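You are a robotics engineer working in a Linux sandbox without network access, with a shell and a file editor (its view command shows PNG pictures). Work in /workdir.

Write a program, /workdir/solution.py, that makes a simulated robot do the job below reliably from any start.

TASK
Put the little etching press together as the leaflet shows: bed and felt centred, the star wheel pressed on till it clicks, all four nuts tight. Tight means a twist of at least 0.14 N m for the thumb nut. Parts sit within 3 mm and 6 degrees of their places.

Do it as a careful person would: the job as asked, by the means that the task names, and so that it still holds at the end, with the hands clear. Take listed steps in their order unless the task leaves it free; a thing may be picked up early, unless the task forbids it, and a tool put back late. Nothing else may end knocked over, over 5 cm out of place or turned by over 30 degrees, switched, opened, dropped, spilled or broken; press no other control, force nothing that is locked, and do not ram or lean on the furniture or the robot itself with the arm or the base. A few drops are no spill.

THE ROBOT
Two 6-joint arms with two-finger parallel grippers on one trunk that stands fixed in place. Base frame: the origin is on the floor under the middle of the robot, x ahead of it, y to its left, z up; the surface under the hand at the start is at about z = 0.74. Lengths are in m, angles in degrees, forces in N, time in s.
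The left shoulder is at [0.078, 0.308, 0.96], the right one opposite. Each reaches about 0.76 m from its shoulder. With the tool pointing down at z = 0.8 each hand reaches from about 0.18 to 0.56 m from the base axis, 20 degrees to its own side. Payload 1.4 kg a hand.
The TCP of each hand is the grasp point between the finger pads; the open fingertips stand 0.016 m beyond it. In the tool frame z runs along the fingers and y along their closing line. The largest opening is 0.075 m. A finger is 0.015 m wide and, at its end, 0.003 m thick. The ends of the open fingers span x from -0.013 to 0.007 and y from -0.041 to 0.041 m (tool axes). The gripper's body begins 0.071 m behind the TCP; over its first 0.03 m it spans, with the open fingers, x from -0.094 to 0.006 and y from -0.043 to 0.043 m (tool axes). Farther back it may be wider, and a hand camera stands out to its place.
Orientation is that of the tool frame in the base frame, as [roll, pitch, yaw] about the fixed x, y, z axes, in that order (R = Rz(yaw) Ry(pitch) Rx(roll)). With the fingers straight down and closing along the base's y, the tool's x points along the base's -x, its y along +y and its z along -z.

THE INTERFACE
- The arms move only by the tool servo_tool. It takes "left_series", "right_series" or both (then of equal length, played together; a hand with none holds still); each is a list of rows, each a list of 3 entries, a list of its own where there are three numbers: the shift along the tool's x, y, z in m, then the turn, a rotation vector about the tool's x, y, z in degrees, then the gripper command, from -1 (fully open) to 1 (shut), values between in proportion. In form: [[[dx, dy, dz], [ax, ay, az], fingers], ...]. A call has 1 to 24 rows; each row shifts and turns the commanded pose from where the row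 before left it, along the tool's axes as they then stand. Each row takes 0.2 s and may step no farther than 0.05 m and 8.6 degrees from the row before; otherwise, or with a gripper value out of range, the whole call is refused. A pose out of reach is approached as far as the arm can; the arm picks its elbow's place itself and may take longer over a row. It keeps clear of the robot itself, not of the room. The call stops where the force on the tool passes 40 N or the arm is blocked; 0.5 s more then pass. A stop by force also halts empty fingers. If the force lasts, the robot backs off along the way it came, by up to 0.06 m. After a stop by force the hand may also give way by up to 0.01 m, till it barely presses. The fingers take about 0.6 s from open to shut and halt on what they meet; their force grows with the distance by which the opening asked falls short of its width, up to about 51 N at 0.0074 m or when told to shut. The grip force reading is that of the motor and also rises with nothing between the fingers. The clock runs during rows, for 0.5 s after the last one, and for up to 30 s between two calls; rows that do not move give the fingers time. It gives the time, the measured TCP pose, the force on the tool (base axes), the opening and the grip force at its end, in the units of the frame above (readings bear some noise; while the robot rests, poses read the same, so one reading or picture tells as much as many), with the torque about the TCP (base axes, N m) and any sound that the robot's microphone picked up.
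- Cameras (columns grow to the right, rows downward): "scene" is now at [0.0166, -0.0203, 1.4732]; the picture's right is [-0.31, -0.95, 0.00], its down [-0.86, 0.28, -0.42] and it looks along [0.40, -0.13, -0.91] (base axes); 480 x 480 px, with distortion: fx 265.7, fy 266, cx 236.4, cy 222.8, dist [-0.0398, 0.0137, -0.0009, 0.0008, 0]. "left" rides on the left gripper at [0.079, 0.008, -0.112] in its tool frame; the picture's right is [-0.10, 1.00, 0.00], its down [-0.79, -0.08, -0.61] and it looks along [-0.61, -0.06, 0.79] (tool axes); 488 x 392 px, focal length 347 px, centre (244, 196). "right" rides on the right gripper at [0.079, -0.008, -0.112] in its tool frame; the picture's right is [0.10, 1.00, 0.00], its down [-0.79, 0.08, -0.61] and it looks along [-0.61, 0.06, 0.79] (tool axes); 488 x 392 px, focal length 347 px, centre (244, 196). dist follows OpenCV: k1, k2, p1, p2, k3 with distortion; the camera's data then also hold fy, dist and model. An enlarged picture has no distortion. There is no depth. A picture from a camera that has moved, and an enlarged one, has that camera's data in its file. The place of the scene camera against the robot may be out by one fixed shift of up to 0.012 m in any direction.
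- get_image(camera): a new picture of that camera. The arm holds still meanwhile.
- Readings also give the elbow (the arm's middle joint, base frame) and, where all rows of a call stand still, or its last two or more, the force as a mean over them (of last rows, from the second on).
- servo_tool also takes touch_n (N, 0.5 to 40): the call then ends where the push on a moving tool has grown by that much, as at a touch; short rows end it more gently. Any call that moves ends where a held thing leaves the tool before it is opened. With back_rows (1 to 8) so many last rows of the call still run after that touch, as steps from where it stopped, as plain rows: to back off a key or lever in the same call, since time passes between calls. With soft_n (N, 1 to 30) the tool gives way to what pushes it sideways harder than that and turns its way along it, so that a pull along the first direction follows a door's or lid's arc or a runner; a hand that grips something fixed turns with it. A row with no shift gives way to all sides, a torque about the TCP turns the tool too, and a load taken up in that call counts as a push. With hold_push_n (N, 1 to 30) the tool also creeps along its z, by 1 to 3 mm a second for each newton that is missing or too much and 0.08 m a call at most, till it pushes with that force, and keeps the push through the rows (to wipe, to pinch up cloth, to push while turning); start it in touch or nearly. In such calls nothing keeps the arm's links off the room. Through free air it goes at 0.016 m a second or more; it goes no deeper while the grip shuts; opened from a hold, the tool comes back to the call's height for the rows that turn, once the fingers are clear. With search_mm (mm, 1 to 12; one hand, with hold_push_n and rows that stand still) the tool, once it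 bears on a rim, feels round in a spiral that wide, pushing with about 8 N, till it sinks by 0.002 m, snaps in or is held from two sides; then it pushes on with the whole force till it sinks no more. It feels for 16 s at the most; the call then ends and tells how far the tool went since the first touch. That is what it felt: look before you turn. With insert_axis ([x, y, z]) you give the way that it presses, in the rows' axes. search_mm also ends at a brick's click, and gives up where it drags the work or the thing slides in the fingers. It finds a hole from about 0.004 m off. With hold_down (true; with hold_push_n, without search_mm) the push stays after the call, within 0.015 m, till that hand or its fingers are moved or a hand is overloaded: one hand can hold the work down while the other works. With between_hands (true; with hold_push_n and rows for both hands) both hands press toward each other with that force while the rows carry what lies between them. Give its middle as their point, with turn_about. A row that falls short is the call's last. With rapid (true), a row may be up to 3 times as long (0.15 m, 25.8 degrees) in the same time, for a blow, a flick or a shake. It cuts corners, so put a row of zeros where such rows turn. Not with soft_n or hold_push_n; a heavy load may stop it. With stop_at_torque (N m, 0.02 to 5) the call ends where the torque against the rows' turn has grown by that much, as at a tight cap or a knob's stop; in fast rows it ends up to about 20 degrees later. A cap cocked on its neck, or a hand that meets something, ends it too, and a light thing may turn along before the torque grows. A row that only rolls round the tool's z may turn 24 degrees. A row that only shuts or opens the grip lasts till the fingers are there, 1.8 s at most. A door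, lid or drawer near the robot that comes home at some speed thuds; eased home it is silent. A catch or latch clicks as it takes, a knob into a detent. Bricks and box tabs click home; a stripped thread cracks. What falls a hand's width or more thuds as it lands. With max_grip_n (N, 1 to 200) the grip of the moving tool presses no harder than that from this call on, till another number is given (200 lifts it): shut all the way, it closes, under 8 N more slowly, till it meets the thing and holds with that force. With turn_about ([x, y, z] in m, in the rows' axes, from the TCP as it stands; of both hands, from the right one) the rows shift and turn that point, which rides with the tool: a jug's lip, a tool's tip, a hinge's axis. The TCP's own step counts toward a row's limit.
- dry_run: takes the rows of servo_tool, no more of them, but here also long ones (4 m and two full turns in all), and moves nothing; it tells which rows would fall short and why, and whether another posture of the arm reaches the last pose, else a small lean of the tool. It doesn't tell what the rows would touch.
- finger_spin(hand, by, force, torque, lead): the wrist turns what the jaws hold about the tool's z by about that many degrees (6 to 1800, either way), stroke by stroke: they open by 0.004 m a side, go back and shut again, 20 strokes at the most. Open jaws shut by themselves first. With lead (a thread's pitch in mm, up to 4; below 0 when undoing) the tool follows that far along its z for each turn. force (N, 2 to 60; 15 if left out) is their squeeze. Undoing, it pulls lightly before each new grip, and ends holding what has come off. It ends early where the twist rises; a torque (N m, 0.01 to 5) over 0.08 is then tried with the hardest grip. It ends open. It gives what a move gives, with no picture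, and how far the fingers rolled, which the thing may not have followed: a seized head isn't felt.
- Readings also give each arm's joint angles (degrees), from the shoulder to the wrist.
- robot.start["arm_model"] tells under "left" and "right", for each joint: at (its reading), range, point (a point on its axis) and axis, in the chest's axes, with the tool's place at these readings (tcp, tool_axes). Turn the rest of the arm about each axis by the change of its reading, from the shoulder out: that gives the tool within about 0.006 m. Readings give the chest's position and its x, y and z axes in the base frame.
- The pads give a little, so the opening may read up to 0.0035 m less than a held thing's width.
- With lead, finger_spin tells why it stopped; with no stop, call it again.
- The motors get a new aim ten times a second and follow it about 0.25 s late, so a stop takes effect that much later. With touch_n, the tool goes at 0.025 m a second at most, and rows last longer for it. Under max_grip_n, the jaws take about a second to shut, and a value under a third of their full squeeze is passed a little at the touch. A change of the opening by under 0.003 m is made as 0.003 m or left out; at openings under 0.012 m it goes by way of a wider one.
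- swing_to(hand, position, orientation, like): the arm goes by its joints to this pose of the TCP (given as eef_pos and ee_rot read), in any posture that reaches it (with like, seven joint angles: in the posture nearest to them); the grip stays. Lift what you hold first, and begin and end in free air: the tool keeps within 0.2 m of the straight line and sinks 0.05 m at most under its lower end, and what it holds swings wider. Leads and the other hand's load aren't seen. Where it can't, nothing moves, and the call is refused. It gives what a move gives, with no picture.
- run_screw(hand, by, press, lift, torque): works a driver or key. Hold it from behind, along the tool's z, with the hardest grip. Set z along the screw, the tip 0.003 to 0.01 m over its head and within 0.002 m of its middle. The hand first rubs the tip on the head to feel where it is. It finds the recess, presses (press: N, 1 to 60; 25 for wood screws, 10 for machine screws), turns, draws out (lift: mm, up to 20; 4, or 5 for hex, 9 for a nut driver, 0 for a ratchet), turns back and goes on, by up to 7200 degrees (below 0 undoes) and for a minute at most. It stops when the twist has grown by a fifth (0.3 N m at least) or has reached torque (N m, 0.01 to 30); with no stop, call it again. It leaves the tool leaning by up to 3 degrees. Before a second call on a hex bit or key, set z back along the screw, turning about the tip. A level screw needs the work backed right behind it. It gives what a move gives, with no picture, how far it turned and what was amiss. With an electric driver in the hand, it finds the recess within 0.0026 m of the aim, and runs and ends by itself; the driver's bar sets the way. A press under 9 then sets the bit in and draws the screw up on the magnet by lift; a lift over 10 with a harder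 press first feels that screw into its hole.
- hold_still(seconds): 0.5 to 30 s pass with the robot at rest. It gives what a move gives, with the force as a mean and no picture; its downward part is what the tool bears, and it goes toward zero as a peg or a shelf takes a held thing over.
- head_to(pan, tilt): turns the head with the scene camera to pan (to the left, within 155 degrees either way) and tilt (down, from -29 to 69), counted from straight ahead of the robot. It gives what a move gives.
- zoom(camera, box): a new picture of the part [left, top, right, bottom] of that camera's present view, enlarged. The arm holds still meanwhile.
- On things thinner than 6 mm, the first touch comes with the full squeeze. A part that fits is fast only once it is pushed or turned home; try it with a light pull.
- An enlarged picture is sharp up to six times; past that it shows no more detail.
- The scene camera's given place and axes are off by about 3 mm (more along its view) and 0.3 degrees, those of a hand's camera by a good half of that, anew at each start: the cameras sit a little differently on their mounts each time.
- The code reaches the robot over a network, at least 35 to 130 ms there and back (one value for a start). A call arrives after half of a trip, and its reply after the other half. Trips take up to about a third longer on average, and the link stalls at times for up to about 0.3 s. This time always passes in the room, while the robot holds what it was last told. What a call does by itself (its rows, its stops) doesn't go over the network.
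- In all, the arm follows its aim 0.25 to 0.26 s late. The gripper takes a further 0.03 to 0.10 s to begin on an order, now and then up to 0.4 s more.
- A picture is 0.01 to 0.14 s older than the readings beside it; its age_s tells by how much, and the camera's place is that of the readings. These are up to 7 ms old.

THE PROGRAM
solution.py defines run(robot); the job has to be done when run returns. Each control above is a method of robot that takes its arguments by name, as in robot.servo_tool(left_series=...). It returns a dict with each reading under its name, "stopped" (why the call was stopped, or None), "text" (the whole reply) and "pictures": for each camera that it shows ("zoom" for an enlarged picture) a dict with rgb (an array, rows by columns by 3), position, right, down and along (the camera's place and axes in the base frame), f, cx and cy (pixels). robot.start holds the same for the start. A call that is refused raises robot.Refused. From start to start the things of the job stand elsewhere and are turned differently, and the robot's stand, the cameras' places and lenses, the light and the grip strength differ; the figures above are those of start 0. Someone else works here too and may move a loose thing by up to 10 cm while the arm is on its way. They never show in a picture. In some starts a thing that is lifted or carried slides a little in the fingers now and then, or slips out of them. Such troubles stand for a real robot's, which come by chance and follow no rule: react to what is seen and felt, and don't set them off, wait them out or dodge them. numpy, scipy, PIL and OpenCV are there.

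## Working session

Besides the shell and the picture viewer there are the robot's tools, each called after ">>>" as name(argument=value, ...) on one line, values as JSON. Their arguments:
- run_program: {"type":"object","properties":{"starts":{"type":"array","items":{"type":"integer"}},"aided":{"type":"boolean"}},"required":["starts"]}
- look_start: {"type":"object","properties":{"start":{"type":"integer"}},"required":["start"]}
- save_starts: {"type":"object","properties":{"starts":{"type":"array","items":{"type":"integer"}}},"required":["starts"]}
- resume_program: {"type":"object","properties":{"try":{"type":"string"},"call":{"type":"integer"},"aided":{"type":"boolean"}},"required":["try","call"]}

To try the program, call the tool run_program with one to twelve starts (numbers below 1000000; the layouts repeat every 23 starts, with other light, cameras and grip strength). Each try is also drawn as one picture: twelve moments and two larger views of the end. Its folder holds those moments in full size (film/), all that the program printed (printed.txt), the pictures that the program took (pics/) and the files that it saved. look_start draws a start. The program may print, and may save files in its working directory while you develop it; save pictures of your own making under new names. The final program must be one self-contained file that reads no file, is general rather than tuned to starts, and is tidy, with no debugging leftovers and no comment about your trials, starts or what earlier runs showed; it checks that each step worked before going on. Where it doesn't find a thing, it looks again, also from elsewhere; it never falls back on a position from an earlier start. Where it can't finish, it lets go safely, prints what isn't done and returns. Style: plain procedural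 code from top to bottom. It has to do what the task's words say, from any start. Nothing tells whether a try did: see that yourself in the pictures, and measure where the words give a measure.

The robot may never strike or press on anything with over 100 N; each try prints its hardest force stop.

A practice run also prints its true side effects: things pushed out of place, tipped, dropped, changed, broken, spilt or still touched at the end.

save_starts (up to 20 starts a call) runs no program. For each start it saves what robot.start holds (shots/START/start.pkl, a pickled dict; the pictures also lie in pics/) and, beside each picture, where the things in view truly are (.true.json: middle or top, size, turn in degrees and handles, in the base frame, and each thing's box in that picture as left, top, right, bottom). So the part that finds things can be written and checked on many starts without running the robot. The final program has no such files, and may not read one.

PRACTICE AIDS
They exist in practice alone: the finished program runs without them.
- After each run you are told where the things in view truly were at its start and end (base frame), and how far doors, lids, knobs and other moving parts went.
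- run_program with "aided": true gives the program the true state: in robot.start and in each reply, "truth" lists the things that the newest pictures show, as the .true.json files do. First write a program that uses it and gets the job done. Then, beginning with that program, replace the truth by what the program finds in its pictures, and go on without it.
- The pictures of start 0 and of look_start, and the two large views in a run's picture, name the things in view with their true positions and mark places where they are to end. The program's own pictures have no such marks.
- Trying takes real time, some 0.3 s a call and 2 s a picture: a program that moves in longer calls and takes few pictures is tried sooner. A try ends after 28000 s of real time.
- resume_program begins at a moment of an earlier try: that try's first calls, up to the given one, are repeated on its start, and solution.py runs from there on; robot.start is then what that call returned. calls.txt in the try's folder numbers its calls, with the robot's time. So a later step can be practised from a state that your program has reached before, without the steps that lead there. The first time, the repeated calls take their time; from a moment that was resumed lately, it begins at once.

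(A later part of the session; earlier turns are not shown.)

```bash
cd /workdir && cat src/60*.py src/75*.py
```

```text
# ---------------------------------------------------------------- room to move

TRUNK = make_shape([box(-80, 110, -560, 560, 700, 900), box(0, 145, -170, 170, 700, 920), rod(900 * Z, 1500 * Z, 55)]
                   + [rod([60, 300 * s, low], [60, 300 * s, high], radius)
                      for s in SIGNS for low, high, radius in ((760, 880, 102), (880, 1010, 72))], 50)


def other(arm):
    return world.arms[arm is world.arms[0]]


def carried(arm):
    """The part in a hand, with all that is mounted on it."""
    return [part for part in world.parts if arm.load and arm.load in (part, part.on)]


def shapes_of(arm):
    return [(gripper_shape(round(arm.opening)), arm.tool)] + limbs(arm, true_joints(arm))


def obstacles(arm, without=()):
    """The shapes and poses of all that an arm has to plan around, but for the table; an empty hand can make way."""
    bodies = [part for part in world.parts if part.found and part not in carried(arm)] + world.boards + world.fixtures
    things = [(body.shape, where(body)) for body in bodies if body not in without] + [(TRUNK, np.eye(4))]
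    return things + (shapes_of(other(arm)) if other(arm).load else [])


def apart(shape, poses, second, T, most):
    """How far a shape at each of the poses is from a second shape at T, up to most."""
    result = np.full(len(poses), float(most))
    M = inverse(T) @ poses
    centres = spot(M, (shape.low + shape.high) / 2)
    outside = np.maximum(second.low - centres, centres - second.high).clip(0)
    near = np.flatnonzero(norm(outside) < norm(shape.high - shape.low) / 2 + most)
    for batch in np.array_split(near, len(near) // 200 + 1) if len(near) else ():
        result[batch] = np.minimum(gap(second, apply(M[batch], shape.corners), most).min(1),
                                   gap(shape, apply(inverse(M[batch]), second.probes), most).min(1))
    return result


def clearance(shape, poses, things, most=15):
    """How far a shape at each of the poses is from the table and from the things, up to most."""
    result = np.minimum(apply(poses, shape.corners)[..., 2].min(1) - TABLE, most)
    for second, T in things:
        alive = np.flatnonzero(result > -3)
        result[alive] = np.minimum(result[alive], apart(shape, poses[alive], second, T, most))
    return result


def leeway(arm, tools):
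    """How many degrees the joints keep from their ends at these poses of the tool."""
    u = solve(arm, tools)
    read = u - arm.error[0]
    bend = np.minimum(u, read)[..., 2] - STRAIGHT
    return np.minimum(np.minimum(read - LOWEST, HIGHEST - read).min(-1), (bend - 10) / 2)


def room_along(arm, joints, most=25, with_load=True):
    """The clearance of the gripper, of what it holds and of the wrist at each of the joint angles."""
    tools, second = forward(arm, joints), shapes_of(other(arm))
    things = obstacles(arm) + ([] if other(arm).load else second)
    room = clearance(gripper_shape(round(max(arm.opening, opening_of(arm.fingers)))), tools, things, most)
    if arm.load and with_load:
        room = np.minimum(room, clearance(arm.load.shape, tools @ arm.load.T, things, most))
    for shape, poses in limbs(arm, joints)[1:]:
        room = np.minimum(room, clearance(shape, poses, second, most))
    return room


def joint_line(arm, a, b):
    """Joint angles from a to b in steps that each fit a row."""
    travel = norm(np.diff(spot(forward(arm, np.linspace(a, b, 7))), axis=0)).max() * 6
    count = int(max(travel / 22, np.abs(b - a)[[0, 4, 5]].sum() / 7.5, np.abs(b - a).max() / 7.5)) + 1
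    return np.linspace(a, b, count + 1)[1:]


def raised(arm, tool, height, inward=0.0):
    """Joint angles for about this pose but higher up and drawn in, leaning outward as far as that needs."""
    out = unit((spot(tool) - SHOULDER * [1, arm.side, 1]) * [1, 1, 0])
    options = np.array([nudge(tool, np.r_[height * Z - (inward + back) * out, np.cross(out, Z) * lean])
                        for back, lean in sorted(itertools.product((0, 15, 30, 60, 90), (0, 6, 12, 20, 30)), key=sum)])
    good = np.flatnonzero(leeway(arm, options) > 3)
    return solve(arm, options[good[0]]) if len(good) else None


def route(arm, goal):
    """Joint angles along a free way from where the arm is to a pose of the tool."""
    start, end = true_joints(arm), solve(arm, goal)
    wanted = min(22.0, max(6.0, 0.4 * norm(spot(goal) - spot(arm.tool))))
    at_ends = room_along(arm, np.array([start, end])) - 0.5

    def shortfall(vias):
        stops = [start] + [via for via in vias if via is not None] + [end]
        joints = np.concatenate([joint_line(arm, a, b) for a, b in zip(stops, stops[1:])])
        tips = spot(forward(arm, joints))
        needed = np.minimum(wanted, np.minimum(at_ends[0] + 0.3 * norm(tips - spot(arm.tool)),
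                                               at_ends[1] + 0.3 * norm(tips - spot(goal))))
        room = room_along(arm, joints)
        return (needed - room).max() + 100 * (room.min() < min(1, at_ends.min())), joints

    top = max(spot(arm.tool)[2], spot(goal)[2])
    plans = [[]] + [[raised(arm, T, up + level * (top - spot(T)[2])) for T in (arm.tool, goal)]
                    for up, level in ((30, 0), (30, 1), (70, 1), (120, 1), (170, 1))]
    plans += [[raised(arm, arm.tool, up, inward), raised(arm, arm.tool, 120, inward), raised(arm, goal, 70)]
              for inward in (40, 90) for up in (15, 50)]
    dice = np.random.default_rng(0)
    for _ in range(30):
        ups = [raised(arm, T, dice.uniform(20, 170)) for T in (arm.tool, goal)]
        middle = (start + end) / 2 + dice.normal(size=6) * [12, 12, 12, 12, 12, 20] - [0, 20, 0, 0, 0, 0]
        plans.append([ups[0], middle.clip(LOWEST + 8, HIGHEST - 8), ups[1]])
    best = (np.inf, None)
    for vias in plans:
        best = min(best, shortfall(vias), key=lambda tried: tried[0])
        if best[0] <= 0:
            break
    if best[0] > 17:
        raise Trouble(f'no free way for the {arm.name} arm')
    return best[1]


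# ---------------------------------------------------------------- moving

STICTION = np.array([0.17, 0.3, 0.25, 0.5, 0.5, 0.3])


def opening_of(fingers):
    return (1 - fingers) / 2 * WIDEST


def fingers_for(opening):
    return float(np.clip(1 - 2 * opening / WIDEST, -1, 1))


def note_reply(reply):
    for arm in world.arms:
        note_joints(arm, solve(arm, tool_reading(reply, arm)))
        arm.opening = reply[arm.name + '_opening'] * 1000
        arm.force = np.array(reply.get(arm.name + '_mean force', reply[arm.name + '_force']))
        arm.torque = np.array(reply[arm.name + '_torque'])
    world.clicked |= any('heard' in line and ('snap' in line or 'click' in line) for line in reply['text'].splitlines())
    return reply


def row_between(A, B, fingers):
    step = between(np.eye(4), inverse(A) @ B)
    return [(step[:3] / 1000).tolist(), step[3:].tolist(), float(fingers)]


def nearest_on(path, T):
    """The pose along a path that is nearest to T."""
    shares = np.linspace(0, 1, 21)[:, None]
    poses = np.concatenate([nudge(A, between(A, B) * shares) for A, B in zip(path, path[1:])])
    return poses[norm(between(poses, T)).argmin()]


def servo(aims, **options):
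    """Send arms (aims holds pairs of an arm and poses, as the robot reads them) on; say if they were stopped."""
    for first in range(0, len(aims[0][1]), 24):
        paths = [(arm, [arm.aim] + list(poses[first:first + 24])) for arm, poses in aims]
        series = {arm.name + '_series': [row_between(A, B, arm.fingers) for A, B in zip(path, path[1:])]
                  for arm, path in paths}
        reply = world.robot.servo_tool(**series, **options)
        stopped = reply['stopped'] or ('fell short' if 'short' in reply['text'] else None)
        for arm, path in paths:
            if not stopped and len(path) > 5:
                for u in solve(arm, np.array(path[1:-3])) + arm.read - solve(arm, arm.aim):
                    note_joints(arm, u)
            if stopped and "row's line" in stopped:
                arm.aim = nearest_on(path, tool_reading(reply, arm))
            else:
                arm.aim = tool_reading(reply, arm) if stopped or 'hold_push_n' in options else path[-1]
        note_reply(reply)
        for arm, _ in paths:
            if arm.load and arm.load is not world.base and arm.opening < arm.gripped - 6:
                lose_load(arm)
        if stopped:
            return stopped
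    return None


def lose_load(arm):
    """Note that the part has slipped out of the fingers."""
    part, arm.load = arm.load, None
    restart(part, where(part), six(30, 30))
    part.found = False
    raise Trouble(f'the {part.kind} slipped out of the {arm.name} hand')


def aims_for(arm, joints):
    """The poses to send so that the joints truly come to these angles."""
    play = np.clip(arm.play + (joints[-1] - joints[max(0, len(joints) - 4)]) / PLAY, -1, 1) if len(joints) > 1 else \
        np.clip(arm.play + (joints[-1] - true_joints(arm)) / PLAY, -1, 1)
    return forward(arm, joints - joint_error(arm, joints, play))


def in_rows(arm, poses):
    """The poses with as many in between as the size of a row calls for."""
    result = [arm.aim]
    for T in poses:
        A, step = result[-1], between(result[-1], T)
        count = int(max(norm(step[:3]) / 45, norm(step[3:]) / 8.4)) + 1
        result += list(nudge(A, step * np.arange(1, count + 1)[:, None] / count))
    return result[1:]


def travel(arm, goal):
    """Bring the tool to a pose by a free way."""
    for _ in range(3):
        if norm(between(forward(arm, arm.read), arm.aim)[:3]) > 15:
            arm.aim = forward(arm, arm.read)
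        poses = in_rows(arm, aims_for(arm, route(arm, goal)))
        stopped = servo([(arm, poses + poses[-1:])])
        if not stopped:
            arm.aim = nudge(arm.aim, 0.3 * between(arm.aim, forward(arm, arm.read)))
            return
    raise Trouble(f'the {arm.name} arm was held up: {stopped}')


def line_of(arm, goal, step):
    """The poses to send for a straight move to goal; they keep the present lead of the aim over the arm."""
    way = between(arm.tool, goal)
    count = int(max(norm(way[:3]) / step, norm(way[3:]) / min(step, 6))) + 1
    joints = solve(arm, nudge(arm.tool, way * np.arange(1, count + 1)[:, None] / count))
    return in_rows(arm, nudge(aims_for(arm, joints), between(forward(arm, arm.read), arm.aim)))


def slide(arm, goal, step=10.0, **options):
    """Move the tool straight to a pose, by so many mm a row; say if it was stopped."""
    poses = line_of(arm, goal, step)
    return servo([(arm, poses + poses[-1:])], **options)


def feel_toward(arm, goal, step, push=11):
    """Move the tool straight toward a pose until it bears on something; say whether it does."""
    way = unit(spot(goal) - spot(arm.tool))
    stopped = slide(arm, goal, step, touch_n=push)
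    lag = (spot(goal) - spot(arm.tool)) @ way
    if lag > 5 and not stopped:
        servo([(arm, in_rows(arm, [shift((2 - lag) * way) @ arm.aim]))])
    return lag > (3 if stopped else 5)


def follow(arm, tools, lead=None, **options):
    """Let the fingers obey, then take the tool through poses, with the present or a given lead of the aim."""
    lead = between(forward(arm, arm.read), arm.aim) if lead is None else lead
    poses = in_rows(arm, nudge(aims_for(arm, solve(arm, tools)), lead))
    return servo([(arm, [arm.aim] + poses + poses[-1:])], **options)


def steer(arm, goal, within=0.8, tries=2):
    """Make small moves until the tool is at a pose, as far as the joint readings can tell."""
    for _ in range(tries):
        miss = between(arm.tool, goal)
        if norm(miss[:3]) < within and norm(miss[3:]) < 2 * within:
            break
        slide(arm, goal)


def plan_run_up(arm, goal, out):
    """How to come to a pose from a direction so that each joint takes up its friction and play the same way each time."""
    back = solve(arm, shift(10 * out) @ goal) - solve(arm, goal)
    sides = np.where(back < 0, -1, 1)
    return Record(back=sides * np.maximum(np.abs(back), 3 * STICTION + 2 * PLAY), lead=-sides * STICTION, count=0)


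def arrive(arm, goal, run_up):
    """Back off and come to a pose, learning how far the joints trail their aims; return by how many mm it is missed."""
    joints = solve(arm, goal) + run_up.back * np.array([1, 1, 0.7, 0.45, 0.25, 0.1, 0, 0])[:, None]
    readings = joints - joint_error(arm, joints, -np.sign(run_up.back))
    servo([(arm, in_rows(arm, forward(arm, readings + run_up.lead)))])
    run_up.count += 1
    aimed = solve(arm, arm.aim)
    arm.aim = forward(arm, aimed - (aimed - arm.read - run_up.lead) / min(run_up.count, 2))
    return norm(between(arm.tool, goal)[:2])


def set_fingers(arm, opening, **options):
    arm.fingers = fingers_for(opening)
    return servo([(arm, [arm.aim])], **options)


def pointing(heading, pitch=0.0):
    """The tool pointing down with its camera behind it, then leaning ahead by pitch and turned to a heading."""
    return turn(Z, heading) @ turn(Y, 180 - np.asarray(pitch))


def park(arm):
    """Take an arm out of the way, to its own side."""
    goal = shift([200, 500 * arm.side, 1010]) @ pointing(40 * arm.side, 10)
    if norm(spot(arm.tool) - spot(goal)) > 30:
        travel(arm, goal)


# ---------------------------------------------------------------- taking and letting go

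SQUEEZE = dict(felt=6, nut=25)


def lifted(T, height):
    return shift(height * Z) @ T


def use(arm):
    """Get the other arm out of the way."""
    if not other(arm).load:
        park(other(arm))


def hover_above(arm, tool, opening):
    """The lowest pose over a pose of the tool in which it, and what it holds, keeps well clear of everything."""
    poses, things = lifted(tool, np.arange(20, 176, 5)[:, None]), obstacles(arm)
    room = clearance(gripper_shape(round(opening)), poses, things, 12)
    if arm.load:
        room = np.minimum(room, clearance(arm.load.shape, poses @ arm.load.T, things, 12))
    return poses[np.where(leeway(arm, poses) > 1, room, -99).argmax()]


def opening_for(arm, tool, width):
    """How wide to open at a pose of the tool, so as to be about as far from the part as from what is next to it."""
    openings = np.minimum(width + np.array([6, 8, 11, 14, 18]), WIDEST).round().astype(int)
    things = obstacles(arm)
    rooms = [min(apart(gripper_shape(w), tool[None], shape, T, 9)[0] for shape, T in things) for w in openings]
    return openings[np.argmax(rooms)]


def note_bump(pick):
    """Remember where the fingertips were when a grasp failed."""
    world.bumps += list(fingertips(pick.arm.tool, pick.span).reshape(2, 2, 3).mean(0))


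def reach_for(part, pick):
    """Bring the open fingers round a part; False if it is not where it was expected."""
    arm, planned = pick.arm, where(part)

    def target():
        return (where(part) if part is world.base else nearest_twin(part.kind, where(part), planned)) @ pick.hold

    use(arm)
    opening = opening_for(arm, target(), pick.span)
    set_fingers(arm, opening)
    travel(arm, hover_above(arm, target(), opening))
    if part is not world.base:
        loosen(part, six((2, 1), (1, 2)))
    if not look(arm.camera, [part]):
        part.found = part.seated
        return False
    if not alike(part.kind, where(part), planned, 14, 12) or leeway(arm, target()) < 0:
        return False
    poses = shift(np.arange(8, spot(arm.tool)[2] - spot(target())[2] + 9, 2.)[:, None] * Z) @ target()
    room = clearance(gripper_shape(round(pick.width - 4)), poses, [(part.shape, where(part))], 5)
    over = 8 + 2 * (np.flatnonzero(room < 4).max(initial=-1) + 1)
    run_up = plan_run_up(arm, target(), Z)
    slide(arm, lifted(target(), over + 14))
    arrive(arm, lifted(target(), over + 4), run_up)
    look(arm.camera, [part])
    for _ in range(3):
        if arrive(arm, lifted(target(), over - 2), run_up) < 1:
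            break
    if feel_toward(arm, target(), 3):
        note_bump(pick)
        slide(arm, lifted(arm.tool, over))
        loosen(part, six((3, 1), (2, 5)))
        return False
    steer(arm, target(), 1.8, 1)
    pick.closing = (target() @ inverse(pick.hold) @ pick.square)[:3, 1]
    pick.middle = spot(target() @ inverse(pick.hold) @ pick.square, PINCH)
    return True


def grip(part, pick):
    """Take hold of a part; False if that did not work."""
    arm = pick.arm
    if not reach_for(part, pick):
        return False
    opening = arm.opening
    set_fingers(arm, 0, max_grip_n=SQUEEZE.get(part.kind, 200))
    if not -7 < arm.opening - pick.width < 3:
        note_bump(pick)
        set_fingers(arm, opening)
        slide(arm, hover_above(arm, arm.tool, opening))
        loosen(part, six((5, 1), (3, 10)))
        return False
    attach(part, arm)
    arm.load, arm.width, arm.gripped = part, pick.width, arm.opening
    if part is not world.base:
        middle = spot(inverse(arm.tool), pick.middle)
        part.T = shift(middle * [1, 0, 1]) @ turn(swing(arm.tool[:3, :3].T @ pick.closing, Y)) @ shift(-middle) @ part.T
    loosen(part, np.array([0.8, 1.2, 0.8, 2, 2, 2]))
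    return True


def let_go(arm, onto, spare=8):
    """Open the fingers a little; the part stays on the base or (None) in the room."""
    part, arm.load = arm.load, None
    attach(part, onto)
    loosen(part, six(1.5, 2))
    set_fingers(arm, min(arm.width + spare, WIDEST))


def withdraw(arm):
    """Take a hand up until it is well clear; empty fingers first go back along themselves where that is freer."""
    steps = np.arange(3, 31, 3)[:, None]
    up, back = (room_along(arm, solve(arm, shift(steps * way) @ arm.tool), 3, False).min() for way in (Z, -arm.tool[:3, 2]))
    if back > up + 1 and not arm.load:
        slide(arm, arm.tool @ shift(-25 * Z), 8)
    slide(arm, hover_above(arm, lifted(arm.tool, 10), arm.opening), 6 if arm.load else 8)


def take(part, pick):
    """Grip a part, lift it and see how it sits in the fingers; False if that did not work."""
    if not grip(part, pick):
        return False
    part.source = where(part)
    withdraw(pick.arm)
    unsettle(pick.arm)
    look(pick.arm.camera, [part])
    return True


def put_down(arm, T):
    """Set the load down on the table or a board, at about the pose T."""
    part = arm.load
    travel(arm, lifted(T, 25) @ inverse(part.T))
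    look(arm.camera, [part])
    T = nearest_twin(part.kind, T, where(part))
    slide(arm, lifted(T, 8) @ inverse(part.T))
    feel_toward(arm, lifted(T, -4) @ inverse(part.T), 2)
    let_go(arm, None)
    withdraw(arm)
    restart(part, lying(part.kind, where(part))[0], six((4, 2), (2, 6)))
    part.found = bool(look(arm.camera, [part]))


def shunned_by_base():
    """The room round the base, as shapes and poses, in which nothing is to be put down."""
    return [(make_shape([box(-135, 135, -125, 85, 0, 150)], 50), where(world.base))]


def set_aside(part, shunned, B, most=np.inf):
    """Try to move a loose part to a free place from which it can best be taken to the base at B.

    False if there is no way to do so that costs less than most.
    """
    places = free_places(part, shunned)
    onward = onward_costs(part, places, B)
    for pick in detour_picks(part, places, onward)[:8]:
        if pick.cost < most and place_plan(pick.arm, part, pick.square, pick.width, places, onward):
            if take(part, pick):
                put_away(pick.arm, places, onward)
            return True
    return False


def put_away(arm, places, onward):
    """Put the load down at the best of the places, or else where it came from."""
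    plan = place_plan(arm, arm.load, inverse(arm.load.T), arm.width, places, onward)
    put_down(arm, plan.T if plan else arm.load.source)


def stow(arm):
    """Put the load down where it can best be taken up again."""
    places = free_places(arm.load, shunned_by_base())
    put_away(arm, places, onward_costs(arm.load, places, where(world.base)))


def loose_parts():
    return [part for part in world.parts[1:] if part.found and part.on is None]


def take_costs(part, places):
    """The cost of reaching a part at each of the places, whatever lies around it."""
    index = np.arange(len(grasps(part.kind).costs))
    return np.min([lying_costs(arm, part.kind, places, index).min(1) for arm in world.arms], axis=0)


def hooks(part):
    """Ways to swing an end of a long, flat part nearer with the shut fingers behind it, in the part's frame."""
    T, half, found = where(part), part.shape.high, []
    up = np.sign(T[2, 2])
    depth = min(6.5, spot(T)[2] + half[2] - ground(spot(T)[None])[0] - 1.5)
    others = [(neighbour.shape, where(neighbour)) for neighbour in world.parts if neighbour.found and neighbour is not part]
    for end, side, angle in itertools.product(SIGNS, SIGNS, (15, 25, 35, 45)):
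        pivot = shift(-0.55 * end * half[0] * X)
        swings = pivot @ turn(Z, -end * side * np.linspace(0, angle, angle // 2)) @ inverse(pivot)
        after = T @ swings[-1:]
        nearer = spot(T)[0] - spot(after[0])[0]
        cost = min(onward_costs(part, after, where(world.base))[0], 20 + take_costs(part, after)[0]) + angle / 8 - nearer / 20
        cost += sum((4 - apart(part.shape, T @ swings, shape, A, 4)).max() / 2 for shape, A in others)
        for arm, lean in itertools.product(world.arms, range(10, 51, 10)):
            tip = [end * (half[0] - 14), side * (half[1] + 2.5 + depth * np.tan(lean * RAD)), up * (half[2] - depth)]
            tools = swings @ shift(tip) @ turn(X, 90 - 90 * up) @ pointing(90 * side * up, lean) @ shift([-7, 0, -16])
            reach = reach_cost(arm, T @ tools, [25 * Z]).max()
            if nearer > 0 and reach < np.inf and clearance(gripper_shape(0), T @ tools[::2], obstacles(arm, [part])).min() > 1:
                found.append(Record(arm=arm, tools=tools, swing=swings[-1], cost=cost + reach + lean / 20))
    return found


def draw_nearer(part):
    """Try to swing a flat part that is out of reach toward the robot; False if there is no way."""
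    far = part.kind in RAISED and take_costs(part, where(part)[None])[0] > 4
    hook = min(hooks(part) if far else [], key=lambda hook: hook.cost, default=None)
    if hook is None:
        return False
    arm, planned = hook.arm, where(part)
    use(arm)
    set_fingers(arm, 0, max_grip_n=15)
    travel(arm, lifted(planned @ hook.tools[0], 25))
    for height in (14, 8):
        loosen(part, six((2, 1), (1, 2)))
        part.found = bool(look(arm.camera, [part]))
        if not part.found or not alike(part.kind, where(part), planned, 14, 12):
            return True
        T = nearest_twin(part.kind, where(part), planned)
        steer(arm, lifted(T @ hook.tools[0], height))
    feel_toward(arm, T @ hook.tools[0], 3)
    follow(arm, T @ hook.tools[1:], touch_n=14)
    withdraw(arm)
    restart(part, T @ hook.swing, six(10, 10))
    part.found = False
    return True


def get_at(part, shunned, B):
    """Set a part aside; if it cannot be taken, first draw it nearer or take away what lies next to it."""
    def distance(neighbour):
        return apart(neighbour.shape, where(neighbour)[None], part.shape, where(part), 70)[0]

    if part.kind in RAISED and (set_aside(part, shunned, B, 45) or draw_nearer(part)) or set_aside(part, shunned, B):
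        return
    around = (make_shape([rod(-60 * Z, 60 * Z, part.shape.radius + 60)], 50), shift(spot(where(part))))
    for neighbour in sorted(loose_parts(), key=distance):
        if neighbour is not part and distance(neighbour) < 70 and set_aside(neighbour, shunned + [around], B):
            return
    part.found = False
    raise Trouble(f'no way to take the {part.kind}')
```

```bash
cd /workdir && cat src/70*.py src/72*.py
```

```text
# ---------------------------------------------------------------- choosing grasps

# How far out from its seat a part first meets the press, and how far out it may be let go.
ENTRY = dict(cheek=139, guide=13, drive=85, bed=55, felt=45, top=40, block=19, bridge=18, nut=8, wheel=13)
DROPS = dict(drive=(0, 18, 22, 26, 30, 34, 38), top=(0, 3, 6), felt=(0, 2, 4), bed=(0, 2), block=(0, 3, 6), guide=(0, 3, 6), nut=(9,))
ROLLERS = ('guide', 'top', 'drive')
CAMERA_AND_WRIST = np.array([[90, 0, -128.], [-44, 0, -195]])
SKEWS = np.array([(0, 0), (8, 0), (-8, 0), (0, 8), (0, -8), (7, 7), (7, -7), (-7, 7), (-7, -7), (16, 0), (-16, 0)])


def sites(kind):
    """Where a part may be pinched, but for its symmetries: the middle, the closing line, the width and a cost."""
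    if kind == 'base':
        return [([78, y * s, z], axis, width, 0) for s in SIGNS for z in (48, 56)
                for y, axis, width in ((35, Y, 9.8), (35, X, 17), (39, X, 17))]
    if kind == 'cheek':
        return [([22.75, 0, z], X, 32.5, 0) for z in (104, 98)] + [([18, 0, z], Y, 16, 2) for z in (100, 60)]
    if kind in ROLLERS:
        return [([0, y, 0], X, 14 if kind == 'guide' else 30, abs(y) / 10)
                for y in dict(guide=(0, 8, 19), top=(0, 8), drive=(0, 8, -8))[kind]]
    if kind == 'wheel':
        return [([0, 0, z], unit([1, 1, 0]), 22, abs(z - 26) / 3) for z in (28, 26)]
    if kind in ('bed', 'felt'):
        half = SHAPES[kind].high
        return [([x, 0, 0], Y, 2 * half[1], x / 30) for x in (0, 50, 56, 62, 75, 88) if x < half[0] - 7]
    if kind == 'bridge':
        return [([x, 0, z], Y, 16, x / 8 + z / 2) for x in (0, 12) for z in (0, 2)] + [([0, y, 0], Z, 10, 1) for y in (0, 4)]
    if kind == 'block':
        return [([x, 0, z], Y, 23, x / 4 + abs(z - 6) / 6) for x in (0, 4) for z in (9, 5, 0)] + \
            [([0, y, z], X, 20, 2) for y in (0, 9) for z in (10, 5, 0)] + [([0, 0, 0], Z, 28, 1)]
    return [([0, 0, z], turn(Z, 15)[:3, 0], 23.2, abs(z - 2) / 3) for z in (2, 4)]


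@functools.cache
def grasps(kind):
    """The poses of the tool in a part's frame with which it can be held, with their depths, widths and costs."""
    found = []
    for centre, axis, width, cost in sites(kind):
        a = across(axis)[0]
        around = frame(np.array(centre, float), a, axis, np.cross(a, axis)) @ turn(Y, np.arange(0, 360, 10))
        around = np.concatenate([around, around @ turn(Z, 180)])
        around = around[around[:, 2, 2] < 0] if kind in ROLLERS else around
        for depth, shallowness in ((15, 6), (12, 1.2), (8, 0), (2, 0.2)):
            tools = around @ shift([0.4 * (16 - depth) - 1, 0, -depth])
            free = apart(gripper_shape(round(width + 6)), tools, SHAPES[kind], np.eye(4), 3) > 1.8
            found += [(tool, depth, width, cost + shallowness) for tool in tools[free]]
    return Record(**dict(zip(('poses', 'depths', 'widths', 'costs'), map(np.array, zip(*found)))))


def symmetries(kind, fine=False):
    """All turns of a part that leave it as it is; with fine, all after which it sits in its seat just as well."""
    if kind in ROLLERS:
        spins = turn(Y, np.arange(0, 360, 10))
        return spins if kind == 'drive' else np.concatenate([spins, turn(Z, 180) @ spins])
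    if kind == 'nut' or kind == 'wheel' and fine:
        return turn(Z, np.arange(0, 360, 15 if fine else 30))
    return twins(kind, np.eye(4), None)


def way_out(kind):
    """The direction in which a part comes off the press, in the base's frame."""
    return -Y if kind == 'wheel' else Z


def reach_cost(arm, tools, moves=()):
    """A cost for tool poses (infinite if they are out of reach) that also have to be reached after the moves."""
    lean = angle_between(tools[..., :3, 2], -Z)
    margin = np.zeros(lean.shape)
    near = lean < 80
    for move in [0 * Z, *moves]:
        if near.any():
            moved = shift(np.broadcast_to(move, lean.shape + (3,))[near]) @ tools[near]
            now = np.minimum(leeway(arm, moved), gap(TRUNK, apply(moved, CAMERA_AND_WRIST), 55.).min(-1) - 36)
            margin[near] = np.where(margin[near] > 0, np.minimum(margin[near], now), now)
            near = margin > 2
    return np.where(near, 0.03 * (16 - margin).clip(0) ** 2 + (lean / 35) ** 2, np.inf)


def room_cost(tools, widths, things, moves):
    """A cost for how near the open gripper comes to things at these poses and after the moves."""
    cost = np.zeros(len(tools))
    for width in np.unique(widths.round()):
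        some = np.flatnonzero(widths.round() == width)
        shape = gripper_shape(int(min(width + 7, WIDEST)))
        room = clearance(shape, tools[some], things, 7)
        for move in moves:
            free = room > 1
            room[free] = np.minimum(room[free], clearance(shape, shift(move) @ tools[some[free]], things, 7))
        cost[some] = np.where(room > 1, 0.25 * (7 - room) ** 2, np.inf)
    return cost


def fingertips(tools, widths):
    """The corners of the open fingers' ends."""
    return np.stack([spot(tools, [x, 0, 16]) + s * (np.asarray(widths)[..., None] / 2 + 5) * tools[..., :3, 1]
                     for x in (-5, 7) for s in SIGNS])


def ground_cost(tools, widths):
    """A cost for how near the fingertips come to the ground, and to where they have met something unseen."""
    tips = fingertips(tools, widths)
    room = (tips[..., 2] - ground(tips)).min(0)
    bumps = sum(3 * np.exp(-(norm(tips - bump) / 9) ** 2).sum(0) for bump in world.bumps)
    return np.where(room > 0.8, 0.25 * (7 - room).clip(0) ** 2 + bumps, np.inf)


def cheapest(costs, count):
    """The indices of so many of the least finite costs."""
    order = np.argsort(costs, axis=None, kind='stable')[:count]
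    return order[np.isfinite(costs.flat[order])]


def picks(arm, part, T, costs, enough=12):
    """The best ways to take a part that lies at T, with these costs for its grasps; skewed ones if need be."""
    options, things, found = grasps(part.kind), obstacles(arm, [part]), []
    usable = np.flatnonzero(np.isfinite(costs))
    pivots = shift(options.depths[usable, None] * Z)
    for skews in (SKEWS[:1], SKEWS[1:] if part.kind not in ROLLERS + ('base', 'cheek') else SKEWS[:0]):
        if not len(usable) or not len(skews) or found and min(pick.own for pick in found) < 9:
            break
        square = symmetries(part.kind)[:, None] @ options.poses[usable]
        holds = square @ pivots @ turn(np.c_[skews[:, 0], 0 * skews[:, 0], skews[:, 1]])[:, None, None] @ inverse(pivots)
        skew, _, which = np.indices(holds.shape[:3]).reshape(3, -1)
        holds, square = holds.reshape(-1, 4, 4), np.broadcast_to(square, holds.shape).reshape(-1, 4, 4)
        widths = options.widths[usable[which]] + norm(skews[skew]) / 2
        own = reach_cost(arm, T @ holds, [30 * Z]) + norm(skews[skew]) / 3
        rough = own + costs[usable[which]] + ground_cost(T @ holds, widths)
        count = len(found)
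        for batch in np.array_split(cheapest(rough, 1200), 12):
            room = room_cost(T @ holds[batch], widths[batch], things, [15 * Z, 35 * Z])
            for i, extra in zip(batch, room):
                if extra < np.inf and apart(gripper_shape(round(widths[i] + 6)), shift(np.arange(0, 91, 6)[:, None] * Z)
                                            @ T @ holds[i], part.shape, T, 3).min() > 0.8:
                    found.append(Record(cost=own[i] + costs[usable[which[i]]] + extra, own=own[i] + extra, arm=arm,
                                        index=usable[which[i]], hold=holds[i], square=square[i], span=widths[i],
                                        width=options.widths[usable[which[i]]]))
            if len(found) >= count + enough:
                break
    return sorted(found, key=lambda pick: pick.cost)


def entry_cost(kind, tools, widths, things, out):
    """The costs of the room that the gripper has on its way to these poses at a seat, and the heights to let go at."""
    costs, drops = np.full(len(tools), np.inf), np.zeros(len(tools))
    todo = np.arange(len(tools))
    for drop in DROPS.get(kind, [0]):
        moves = [(ENTRY[kind] + 15 - drop) * share * out for share in (0.3, 0.65, 1)]
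        cost = room_cost(shift(drop * out) @ tools[todo], widths[todo], things, moves) + drop / 3
        better = cost < costs[todo]
        costs[todo[better]], drops[todo[better]] = cost[better], drop
        todo = todo[costs[todo] > drop / 3 + 2]
    return costs, drops


@functools.cache
def ways(kind, number):
    """The poses of the tool in the base's frame that bring a part to a seat, with their grasps and costs."""
    B, options = shift((TABLE + FEET) * Z), grasps(kind)
    order = list(SEATS)
    things = [(SHAPES['base'], B), (make_shape([box(-400, 400, -400, 400, 0, BOARD + 6)], 400), shift(TABLE * Z))]
    things += [(SWEPT_WHEEL if other_kind == 'wheel' else SHAPES[other_kind], B @ seat)
               for other_kind in order[:order.index(kind) + 1] for i, seat in enumerate(SEATS[other_kind])
               if (other_kind, i) != (kind, number)]
    tools = (SEATS[kind][number] @ symmetries(kind, True))[:, None] @ options.poses
    steep = tools[..., 2, 2] < -dict(nut=0.76, wheel=0.4).get(kind, 0.55)
    tools, index = tools[steep], np.nonzero(steep)[1]
    costs = entry_cost(kind, B @ tools, options.widths[index], things, way_out(kind))[0]
    good = np.isfinite(costs)
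    return Record(tools=tools[good], index=index[good], costs=costs[good])


def about_rod(tools, angle):
    """Poses of the tool at a nut, in the base's frame, turned clockwise about the nut's rod."""
    rods = shift(np.sign(spot(tools)) * [*RODS[0], 0])
    return rods @ turn(Z, -np.asarray(angle)) @ inverse(rods) @ tools


def push_lead(arm, u, B):
    """By how many degrees for each newton the joints' aims have to lead, to push the wheel along its shaft."""
    hub, way = spot(B, spot(SEATS['wheel'][0])), B[..., :3, 1]
    torques = [(np.cross(hub - spot(T), way) * (T[..., :3, :3] @ axis)).sum(-1) for T, axis in zip(links(arm, u), JOINT_AXES)]
    return np.stack(torques, -1) / 1000 / STIFFNESS


def work_cost(arm, kind, B, tools, stroke=60):
    """A cost for reaching these poses of the tool at a seat, with the base at B, and for pushing or turning there."""
    out = (B[..., :3, :3] @ way_out(kind)) * (ENTRY[kind] + 12)
    if kind == 'nut':
        return sum(reach_cost(arm, B @ about_rod(tools, stroke * share), [out]) for share in (0, 0.5, 1))
    costs = reach_cost(arm, B @ tools, [out])
    near = np.isfinite(costs)
    if kind == 'wheel' and near.any():
        u = solve(arm, (B @ tools)[near])
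        lead = 32 * push_lead(arm, u, np.broadcast_to(B, near.shape + (4, 4))[near])
        costs[near] += (norm(lead) / 12) ** 2 + (3 - leeway(arm, forward(arm, u + lead))).clip(0)
    return costs


def seat_costs(arm, kind, number, B):
    """For each grasp, the cost of taking a part to a seat with it."""
    way, costs = ways(kind, number), np.full(len(grasps(kind).costs), np.inf)
    np.minimum.at(costs, way.index, way.costs + work_cost(arm, kind, B, way.tools))
    return costs + grasps(kind).costs + (brace_costs(other(arm), B).min() if kind == 'wheel' else 0)


def seat_plan(arm, part, number, hold, width):
    """The best turn in its seat for a part that is held so, and the height to let go at; or None."""
    B, seats = where(world.base), SEATS[part.kind][number] @ symmetries(part.kind, True)
    costs = work_cost(arm, part.kind, B, seats @ hold)
    near = cheapest(costs, 40)
    room, drops = entry_cost(part.kind, B @ seats[near] @ hold, np.full(len(near), width), obstacles(arm, [part]),
                             B[:3, :3] @ way_out(part.kind))
    for i in cheapest(costs[near] + room, 1):
        return Record(seat=seats[near[i]], drop=drops[i], cost=costs[near[i]] + room[i])


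def direct_picks(part, number, T):
    """The ways to take a part from the pose T straight to a seat, the best first."""
    found = [pick for arm in world.arms for pick in picks(arm, part, T, seat_costs(arm, part.kind, number, where(world.base)))]
    return sorted(found, key=lambda pick: pick.cost)


# With the fingers a little open, the second hand holds the press down by a cheek.
BRACE_OPENING = 22


@functools.cache
def braces():
    """The poses of the tool, in the base's frame, that hold the press down, and their costs."""
    y, lean, heading = np.array(list(itertools.product((-38, 38), (0, 10, 20, 30), (90, 270)))).T
    tools = shift(y[:, None] * Y + 124 * Z) @ turn(X, -lean) @ pointing(heading) @ shift([-1, 0, -16])
    return tools, lean / 15 + (y > 0)


def brace_costs(arm, B):
    tools, costs = braces()
    return (reach_cost(arm, B[..., None, :, :] @ tools, [40 * Z]) + costs).clip(max=25)


# ---------------------------------------------------------------- choosing where the base stands and where to put things down

def stands_safely(poses, margin):
    return inside_table(apply(poses, np.array([[x, y, 0] for x in (98, -98) for y in (46, -46)]))).min(-1) > margin


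def base_room(poses, things, wheel):
    """The clearance of the base at these poses, with its wheel if asked, from the things."""
    room = np.full(len(poses), 20.0)
    for shape, T in things:
        room = np.minimum(room, apart(FOOTPRINTS[wheel], poses, shape, T, 20))
    return room


def stances():
    """Poses for the base on the bare table: for each heading and side, the nearest that is safe and two behind it."""
    centre, fixed = spot(where(world.base)), [(body.shape, body.T) for body in world.boards + world.fixtures]
    found = []
    for yaw in range(0, 360, 15):
        for y in np.arange(-180, 181, 20) + centre[1].round(-1):
            row = shift([[x, y, TABLE + FEET] for x in range(260, 620, 6)]) @ turn(Z, yaw)
            found += list(row[stands_safely(row, 7)][:11:5])
    found = np.array(found)
    return found[base_room(found, fixed, False) > 8]


def stance_costs(kind, number, poses):
    """The cost of bringing a loose part of a kind to a seat, for each of these poses of the base."""
    options, way = grasps(kind), ways(kind, number)
    best = np.full(len(poses), np.inf)
    for arm in world.arms:
        lying_at = [where(part) for part in parts_of(kind) if part.found and not part.seated]
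        takes = [reach_cost(arm, (T @ symmetries(kind))[:, None] @ options.poses, [30 * Z]).min(0) for T in lying_at]
        regrasp = dict(cheek=25, wheel=32, drive=16, top=14).get(kind, 8)
        costs = way.costs + (options.costs + np.mean(np.minimum(takes or [np.zeros(len(options.costs))], regrasp), axis=0))[way.index]
        order = cheapest(costs, len(costs))
        some = order[np.unique((way.tools[order, :3, :3] * 3).round().reshape(-1, 9), axis=0, return_index=True)[1]]
        total = (costs[some] + work_cost(arm, kind, poses[:, None], way.tools[some])).min(1)
        best = np.minimum(best, total + (brace_costs(other(arm), poses).min(1) if kind == 'wheel' else 0))
    if list(SEATS).index(kind) >= list(SEATS).index('wheel'):
        best[base_room(poses, [(body.shape, body.T) for body in world.boards + world.fixtures], True) < 6] = np.inf
    return best.clip(max=200) + (45 - inside_table(spot(poses, spot(SEATS[kind][number]))).clip(max=45)) / 20


def mounted():
    return [part for part in world.parts if part.seated]


def open_seats(kind):
    return [number for number in range(len(SEATS[kind])) if number not in [part.number for part in parts_of(kind) if part.seated]]


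@functools.cache
def handles():
    """The grasps on the posts of the bare base: their poses, widths, costs and corners (0 to 3)."""
    options, B = grasps('base'), shift((TABLE + FEET) * Z)
    steep = np.flatnonzero((options.poses[:, 2, 2] < -0.45) & (options.costs < 1))
    poses = (symmetries('base')[:, None] @ options.poses[steep]).reshape(-1, 4, 4)
    widths, costs = np.tile(options.widths[steep], 2), np.tile(options.costs[steep], 2)
    costs = costs + room_cost(B @ poses, widths, [(SHAPES['base'], B)], [15 * Z, 35 * Z, 70 * Z])
    good = costs < 8
    return Record(poses=poses[good], widths=widths[good], costs=costs[good], corners=(poses[good, :2, 3] > 0) @ [2, 1])


def yaw_of(T):
    return np.arctan2(T[..., 1, 0], T[..., 0, 0]) / RAD


def carry_costs(poses):
    """For each two of these poses of the base, the cost of carrying it between them by two opposite posts."""
    options = handles()
    left, right = (reach_cost(arm, poses[:, None] @ options.poses, [25 * Z]) + options.costs for arm in world.arms)

    def at_both(costs):
        return np.array([np.maximum(costs, row).min(1, initial=np.inf) for row in costs])

    reach = np.min([at_both(left[:, options.corners == k]) + at_both(right[:, options.corners == 3 - k]) for k in range(4)], axis=0)
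    turned = np.abs((yaw_of(poses)[:, None] - yaw_of(poses) + 180) % 360 - 180)
    return np.where(turned < 106, 14 + reach / 2 + turned / 40 + norm(spot(poses)[:, None] - spot(poses)) / 100, np.inf)


def job_costs(poses):
    """The cost of the whole job for each of these poses of the base."""
    return sum(stance_costs(kind, number, poses) for kind in SEATS for number in range(len(SEATS[kind])))


def better_stances(places, costs):
    """Poses to carry the base to next, on its way to the best of the places; none if it may as well stay."""
    here = flat(where(world.base))[None]
    poses, costs = np.concatenate([here, places]), np.r_[job_costs(here), costs]
    hops = carry_costs(poses)
    hops[0], hops[:, 0] = hops[0].clip(max=45), np.inf
    to_go = (shortest_path(hops) + costs).min(1)
    better = cheapest(hops[0] + to_go, 12)
    return poses[better[to_go[better] < to_go[0]]] if to_go[0] < costs[0] else []


def free_places(part, shunned):
    """Poses in which a part can be put down on open, level ground, clear of the shunned shapes too."""
    things = [(body.shape, where(body)) for body in world.parts + world.fixtures if body is not part and body.found]
    things += shunned + world.racks
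    spots = np.array(list(itertools.product(range(240, 600, 12), range(-620, 621, 12), [TABLE + BOARD + 3])), float)
    reach = np.min([norm((spots - SHOULDER * [1, side, 1])[:, :2]) for side in SIGNS], axis=0)
    spots = spots[(reach > 230) & (reach < 500) & (inside_table(spots) > 40)]
    room = np.min([gap(shape, apply(inverse(T), spots), 90) for shape, T in things], axis=0)
    yaws = turn(Z, np.arange(0, 360, 30) if part.kind != 'nut' else [0])
    ways_to_lie = [(rest, yaws if rest[2, 2] ** 2 > 0.9 else turn(Z, np.arange(0, 360, 30))) for rest in rests(part.kind)]
    turns = np.concatenate([spins @ rest for rest, spins in ways_to_lie[:dict(nut=3, block=4, bridge=2).get(part.kind, 1)]])
    turns = turns @ shift(-(part.shape.low + part.shape.high) / 2)
    found, spacing = [], np.full(len(spots), np.inf)
    for i in np.argsort(-room.clip(max=70) - inside_table(spots).clip(max=70) / 3):
        if room[i] > 30 and spacing[i] > 40 and len(found) < 40:
            poses = grounded(part.shape, shift(spots[i]) @ turns)
            rim = apply(poses, part.shape.corners * 1.1 + 4 * np.sign(part.shape.corners))
            level = (np.ptp(ground(rim), axis=1) == 0) & (inside_table(rim).min(1) > 15)
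            if level.any():
                poses = poses[level]
                found.append(poses[np.min([apart(part.shape, poses, shape, T, 20) for shape, T in things], axis=0) > 16])
                spacing = np.minimum(spacing, norm(spots - spots[i]))
    return np.concatenate(found + [np.zeros((0, 4, 4))])


def lying_costs(arm, kind, places, index):
    """The costs of reaching the grasps with these indices on a part at each of the places."""
    options = grasps(kind)
    tools = places[:, None, None] @ symmetries(kind)[:, None] @ options.poses[index]
    return (reach_cost(arm, tools, [30 * Z]) + ground_cost(tools, options.widths[index])).min(1)


def onward_costs(part, places, B):
    """The cost of getting a part from each of the places to a seat, with the base at B."""
    best = 40 + angle_between(places[:, :3, 2], Z) / 5 * (part.kind not in ROLLERS)
    for arm in world.arms:
        costs = np.min([seat_costs(arm, part.kind, number, B) for number in open_seats(part.kind)], axis=0)
        depths = grasps(part.kind).depths
        index = np.concatenate([cheapest(np.where(depths == depth, costs, np.inf), 12) for depth in np.unique(depths)])
        if len(index):
            best = np.minimum(best, (costs[index] + lying_costs(arm, part.kind, places, index)).min(1))
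    return best


def place_plan(arm, part, hold, width, places, onward):
    """The best of the places to put down a part that is held so (with a cost); or None."""
    poses = (places[:, None] @ symmetries(part.kind)).reshape(-1, 4, 4)
    costs = np.repeat(onward, len(poses) // len(places)) + reach_cost(arm, poses @ hold, [30 * Z])
    near = cheapest(costs + ground_cost(poses @ hold, width), 60)
    total = costs[near] + room_cost(poses[near] @ hold, np.full(len(near), width), obstacles(arm, [part]), [30 * Z])
    for i in cheapest(total, 1):
        return Record(T=poses[near[i]], cost=total[i])


def detour_picks(part, places, onward):
    """The ways to take a part to one of the places, the best first."""
    options, found = grasps(part.kind), []
    for arm in world.arms:
        near = reach_cost(arm, (where(part) @ symmetries(part.kind))[:, None] @ options.poses).min(0)
        index = cheapest(np.minimum(near, 30) + options.costs, 4000 // len(symmetries(part.kind)))
        costs = np.full(len(options.costs), np.inf)
        for some in np.array_split(cheapest(onward + np.arange(len(onward)) % 7 / 7, 150), 10):
            totals = onward[some, None] + lying_costs(arm, part.kind, places[some], index)
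            costs[index] = np.minimum(costs[index], totals.min(0, initial=np.inf))
        found += picks(arm, part, where(part), costs + options.costs)
    return sorted(found, key=lambda pick: pick.cost)
```

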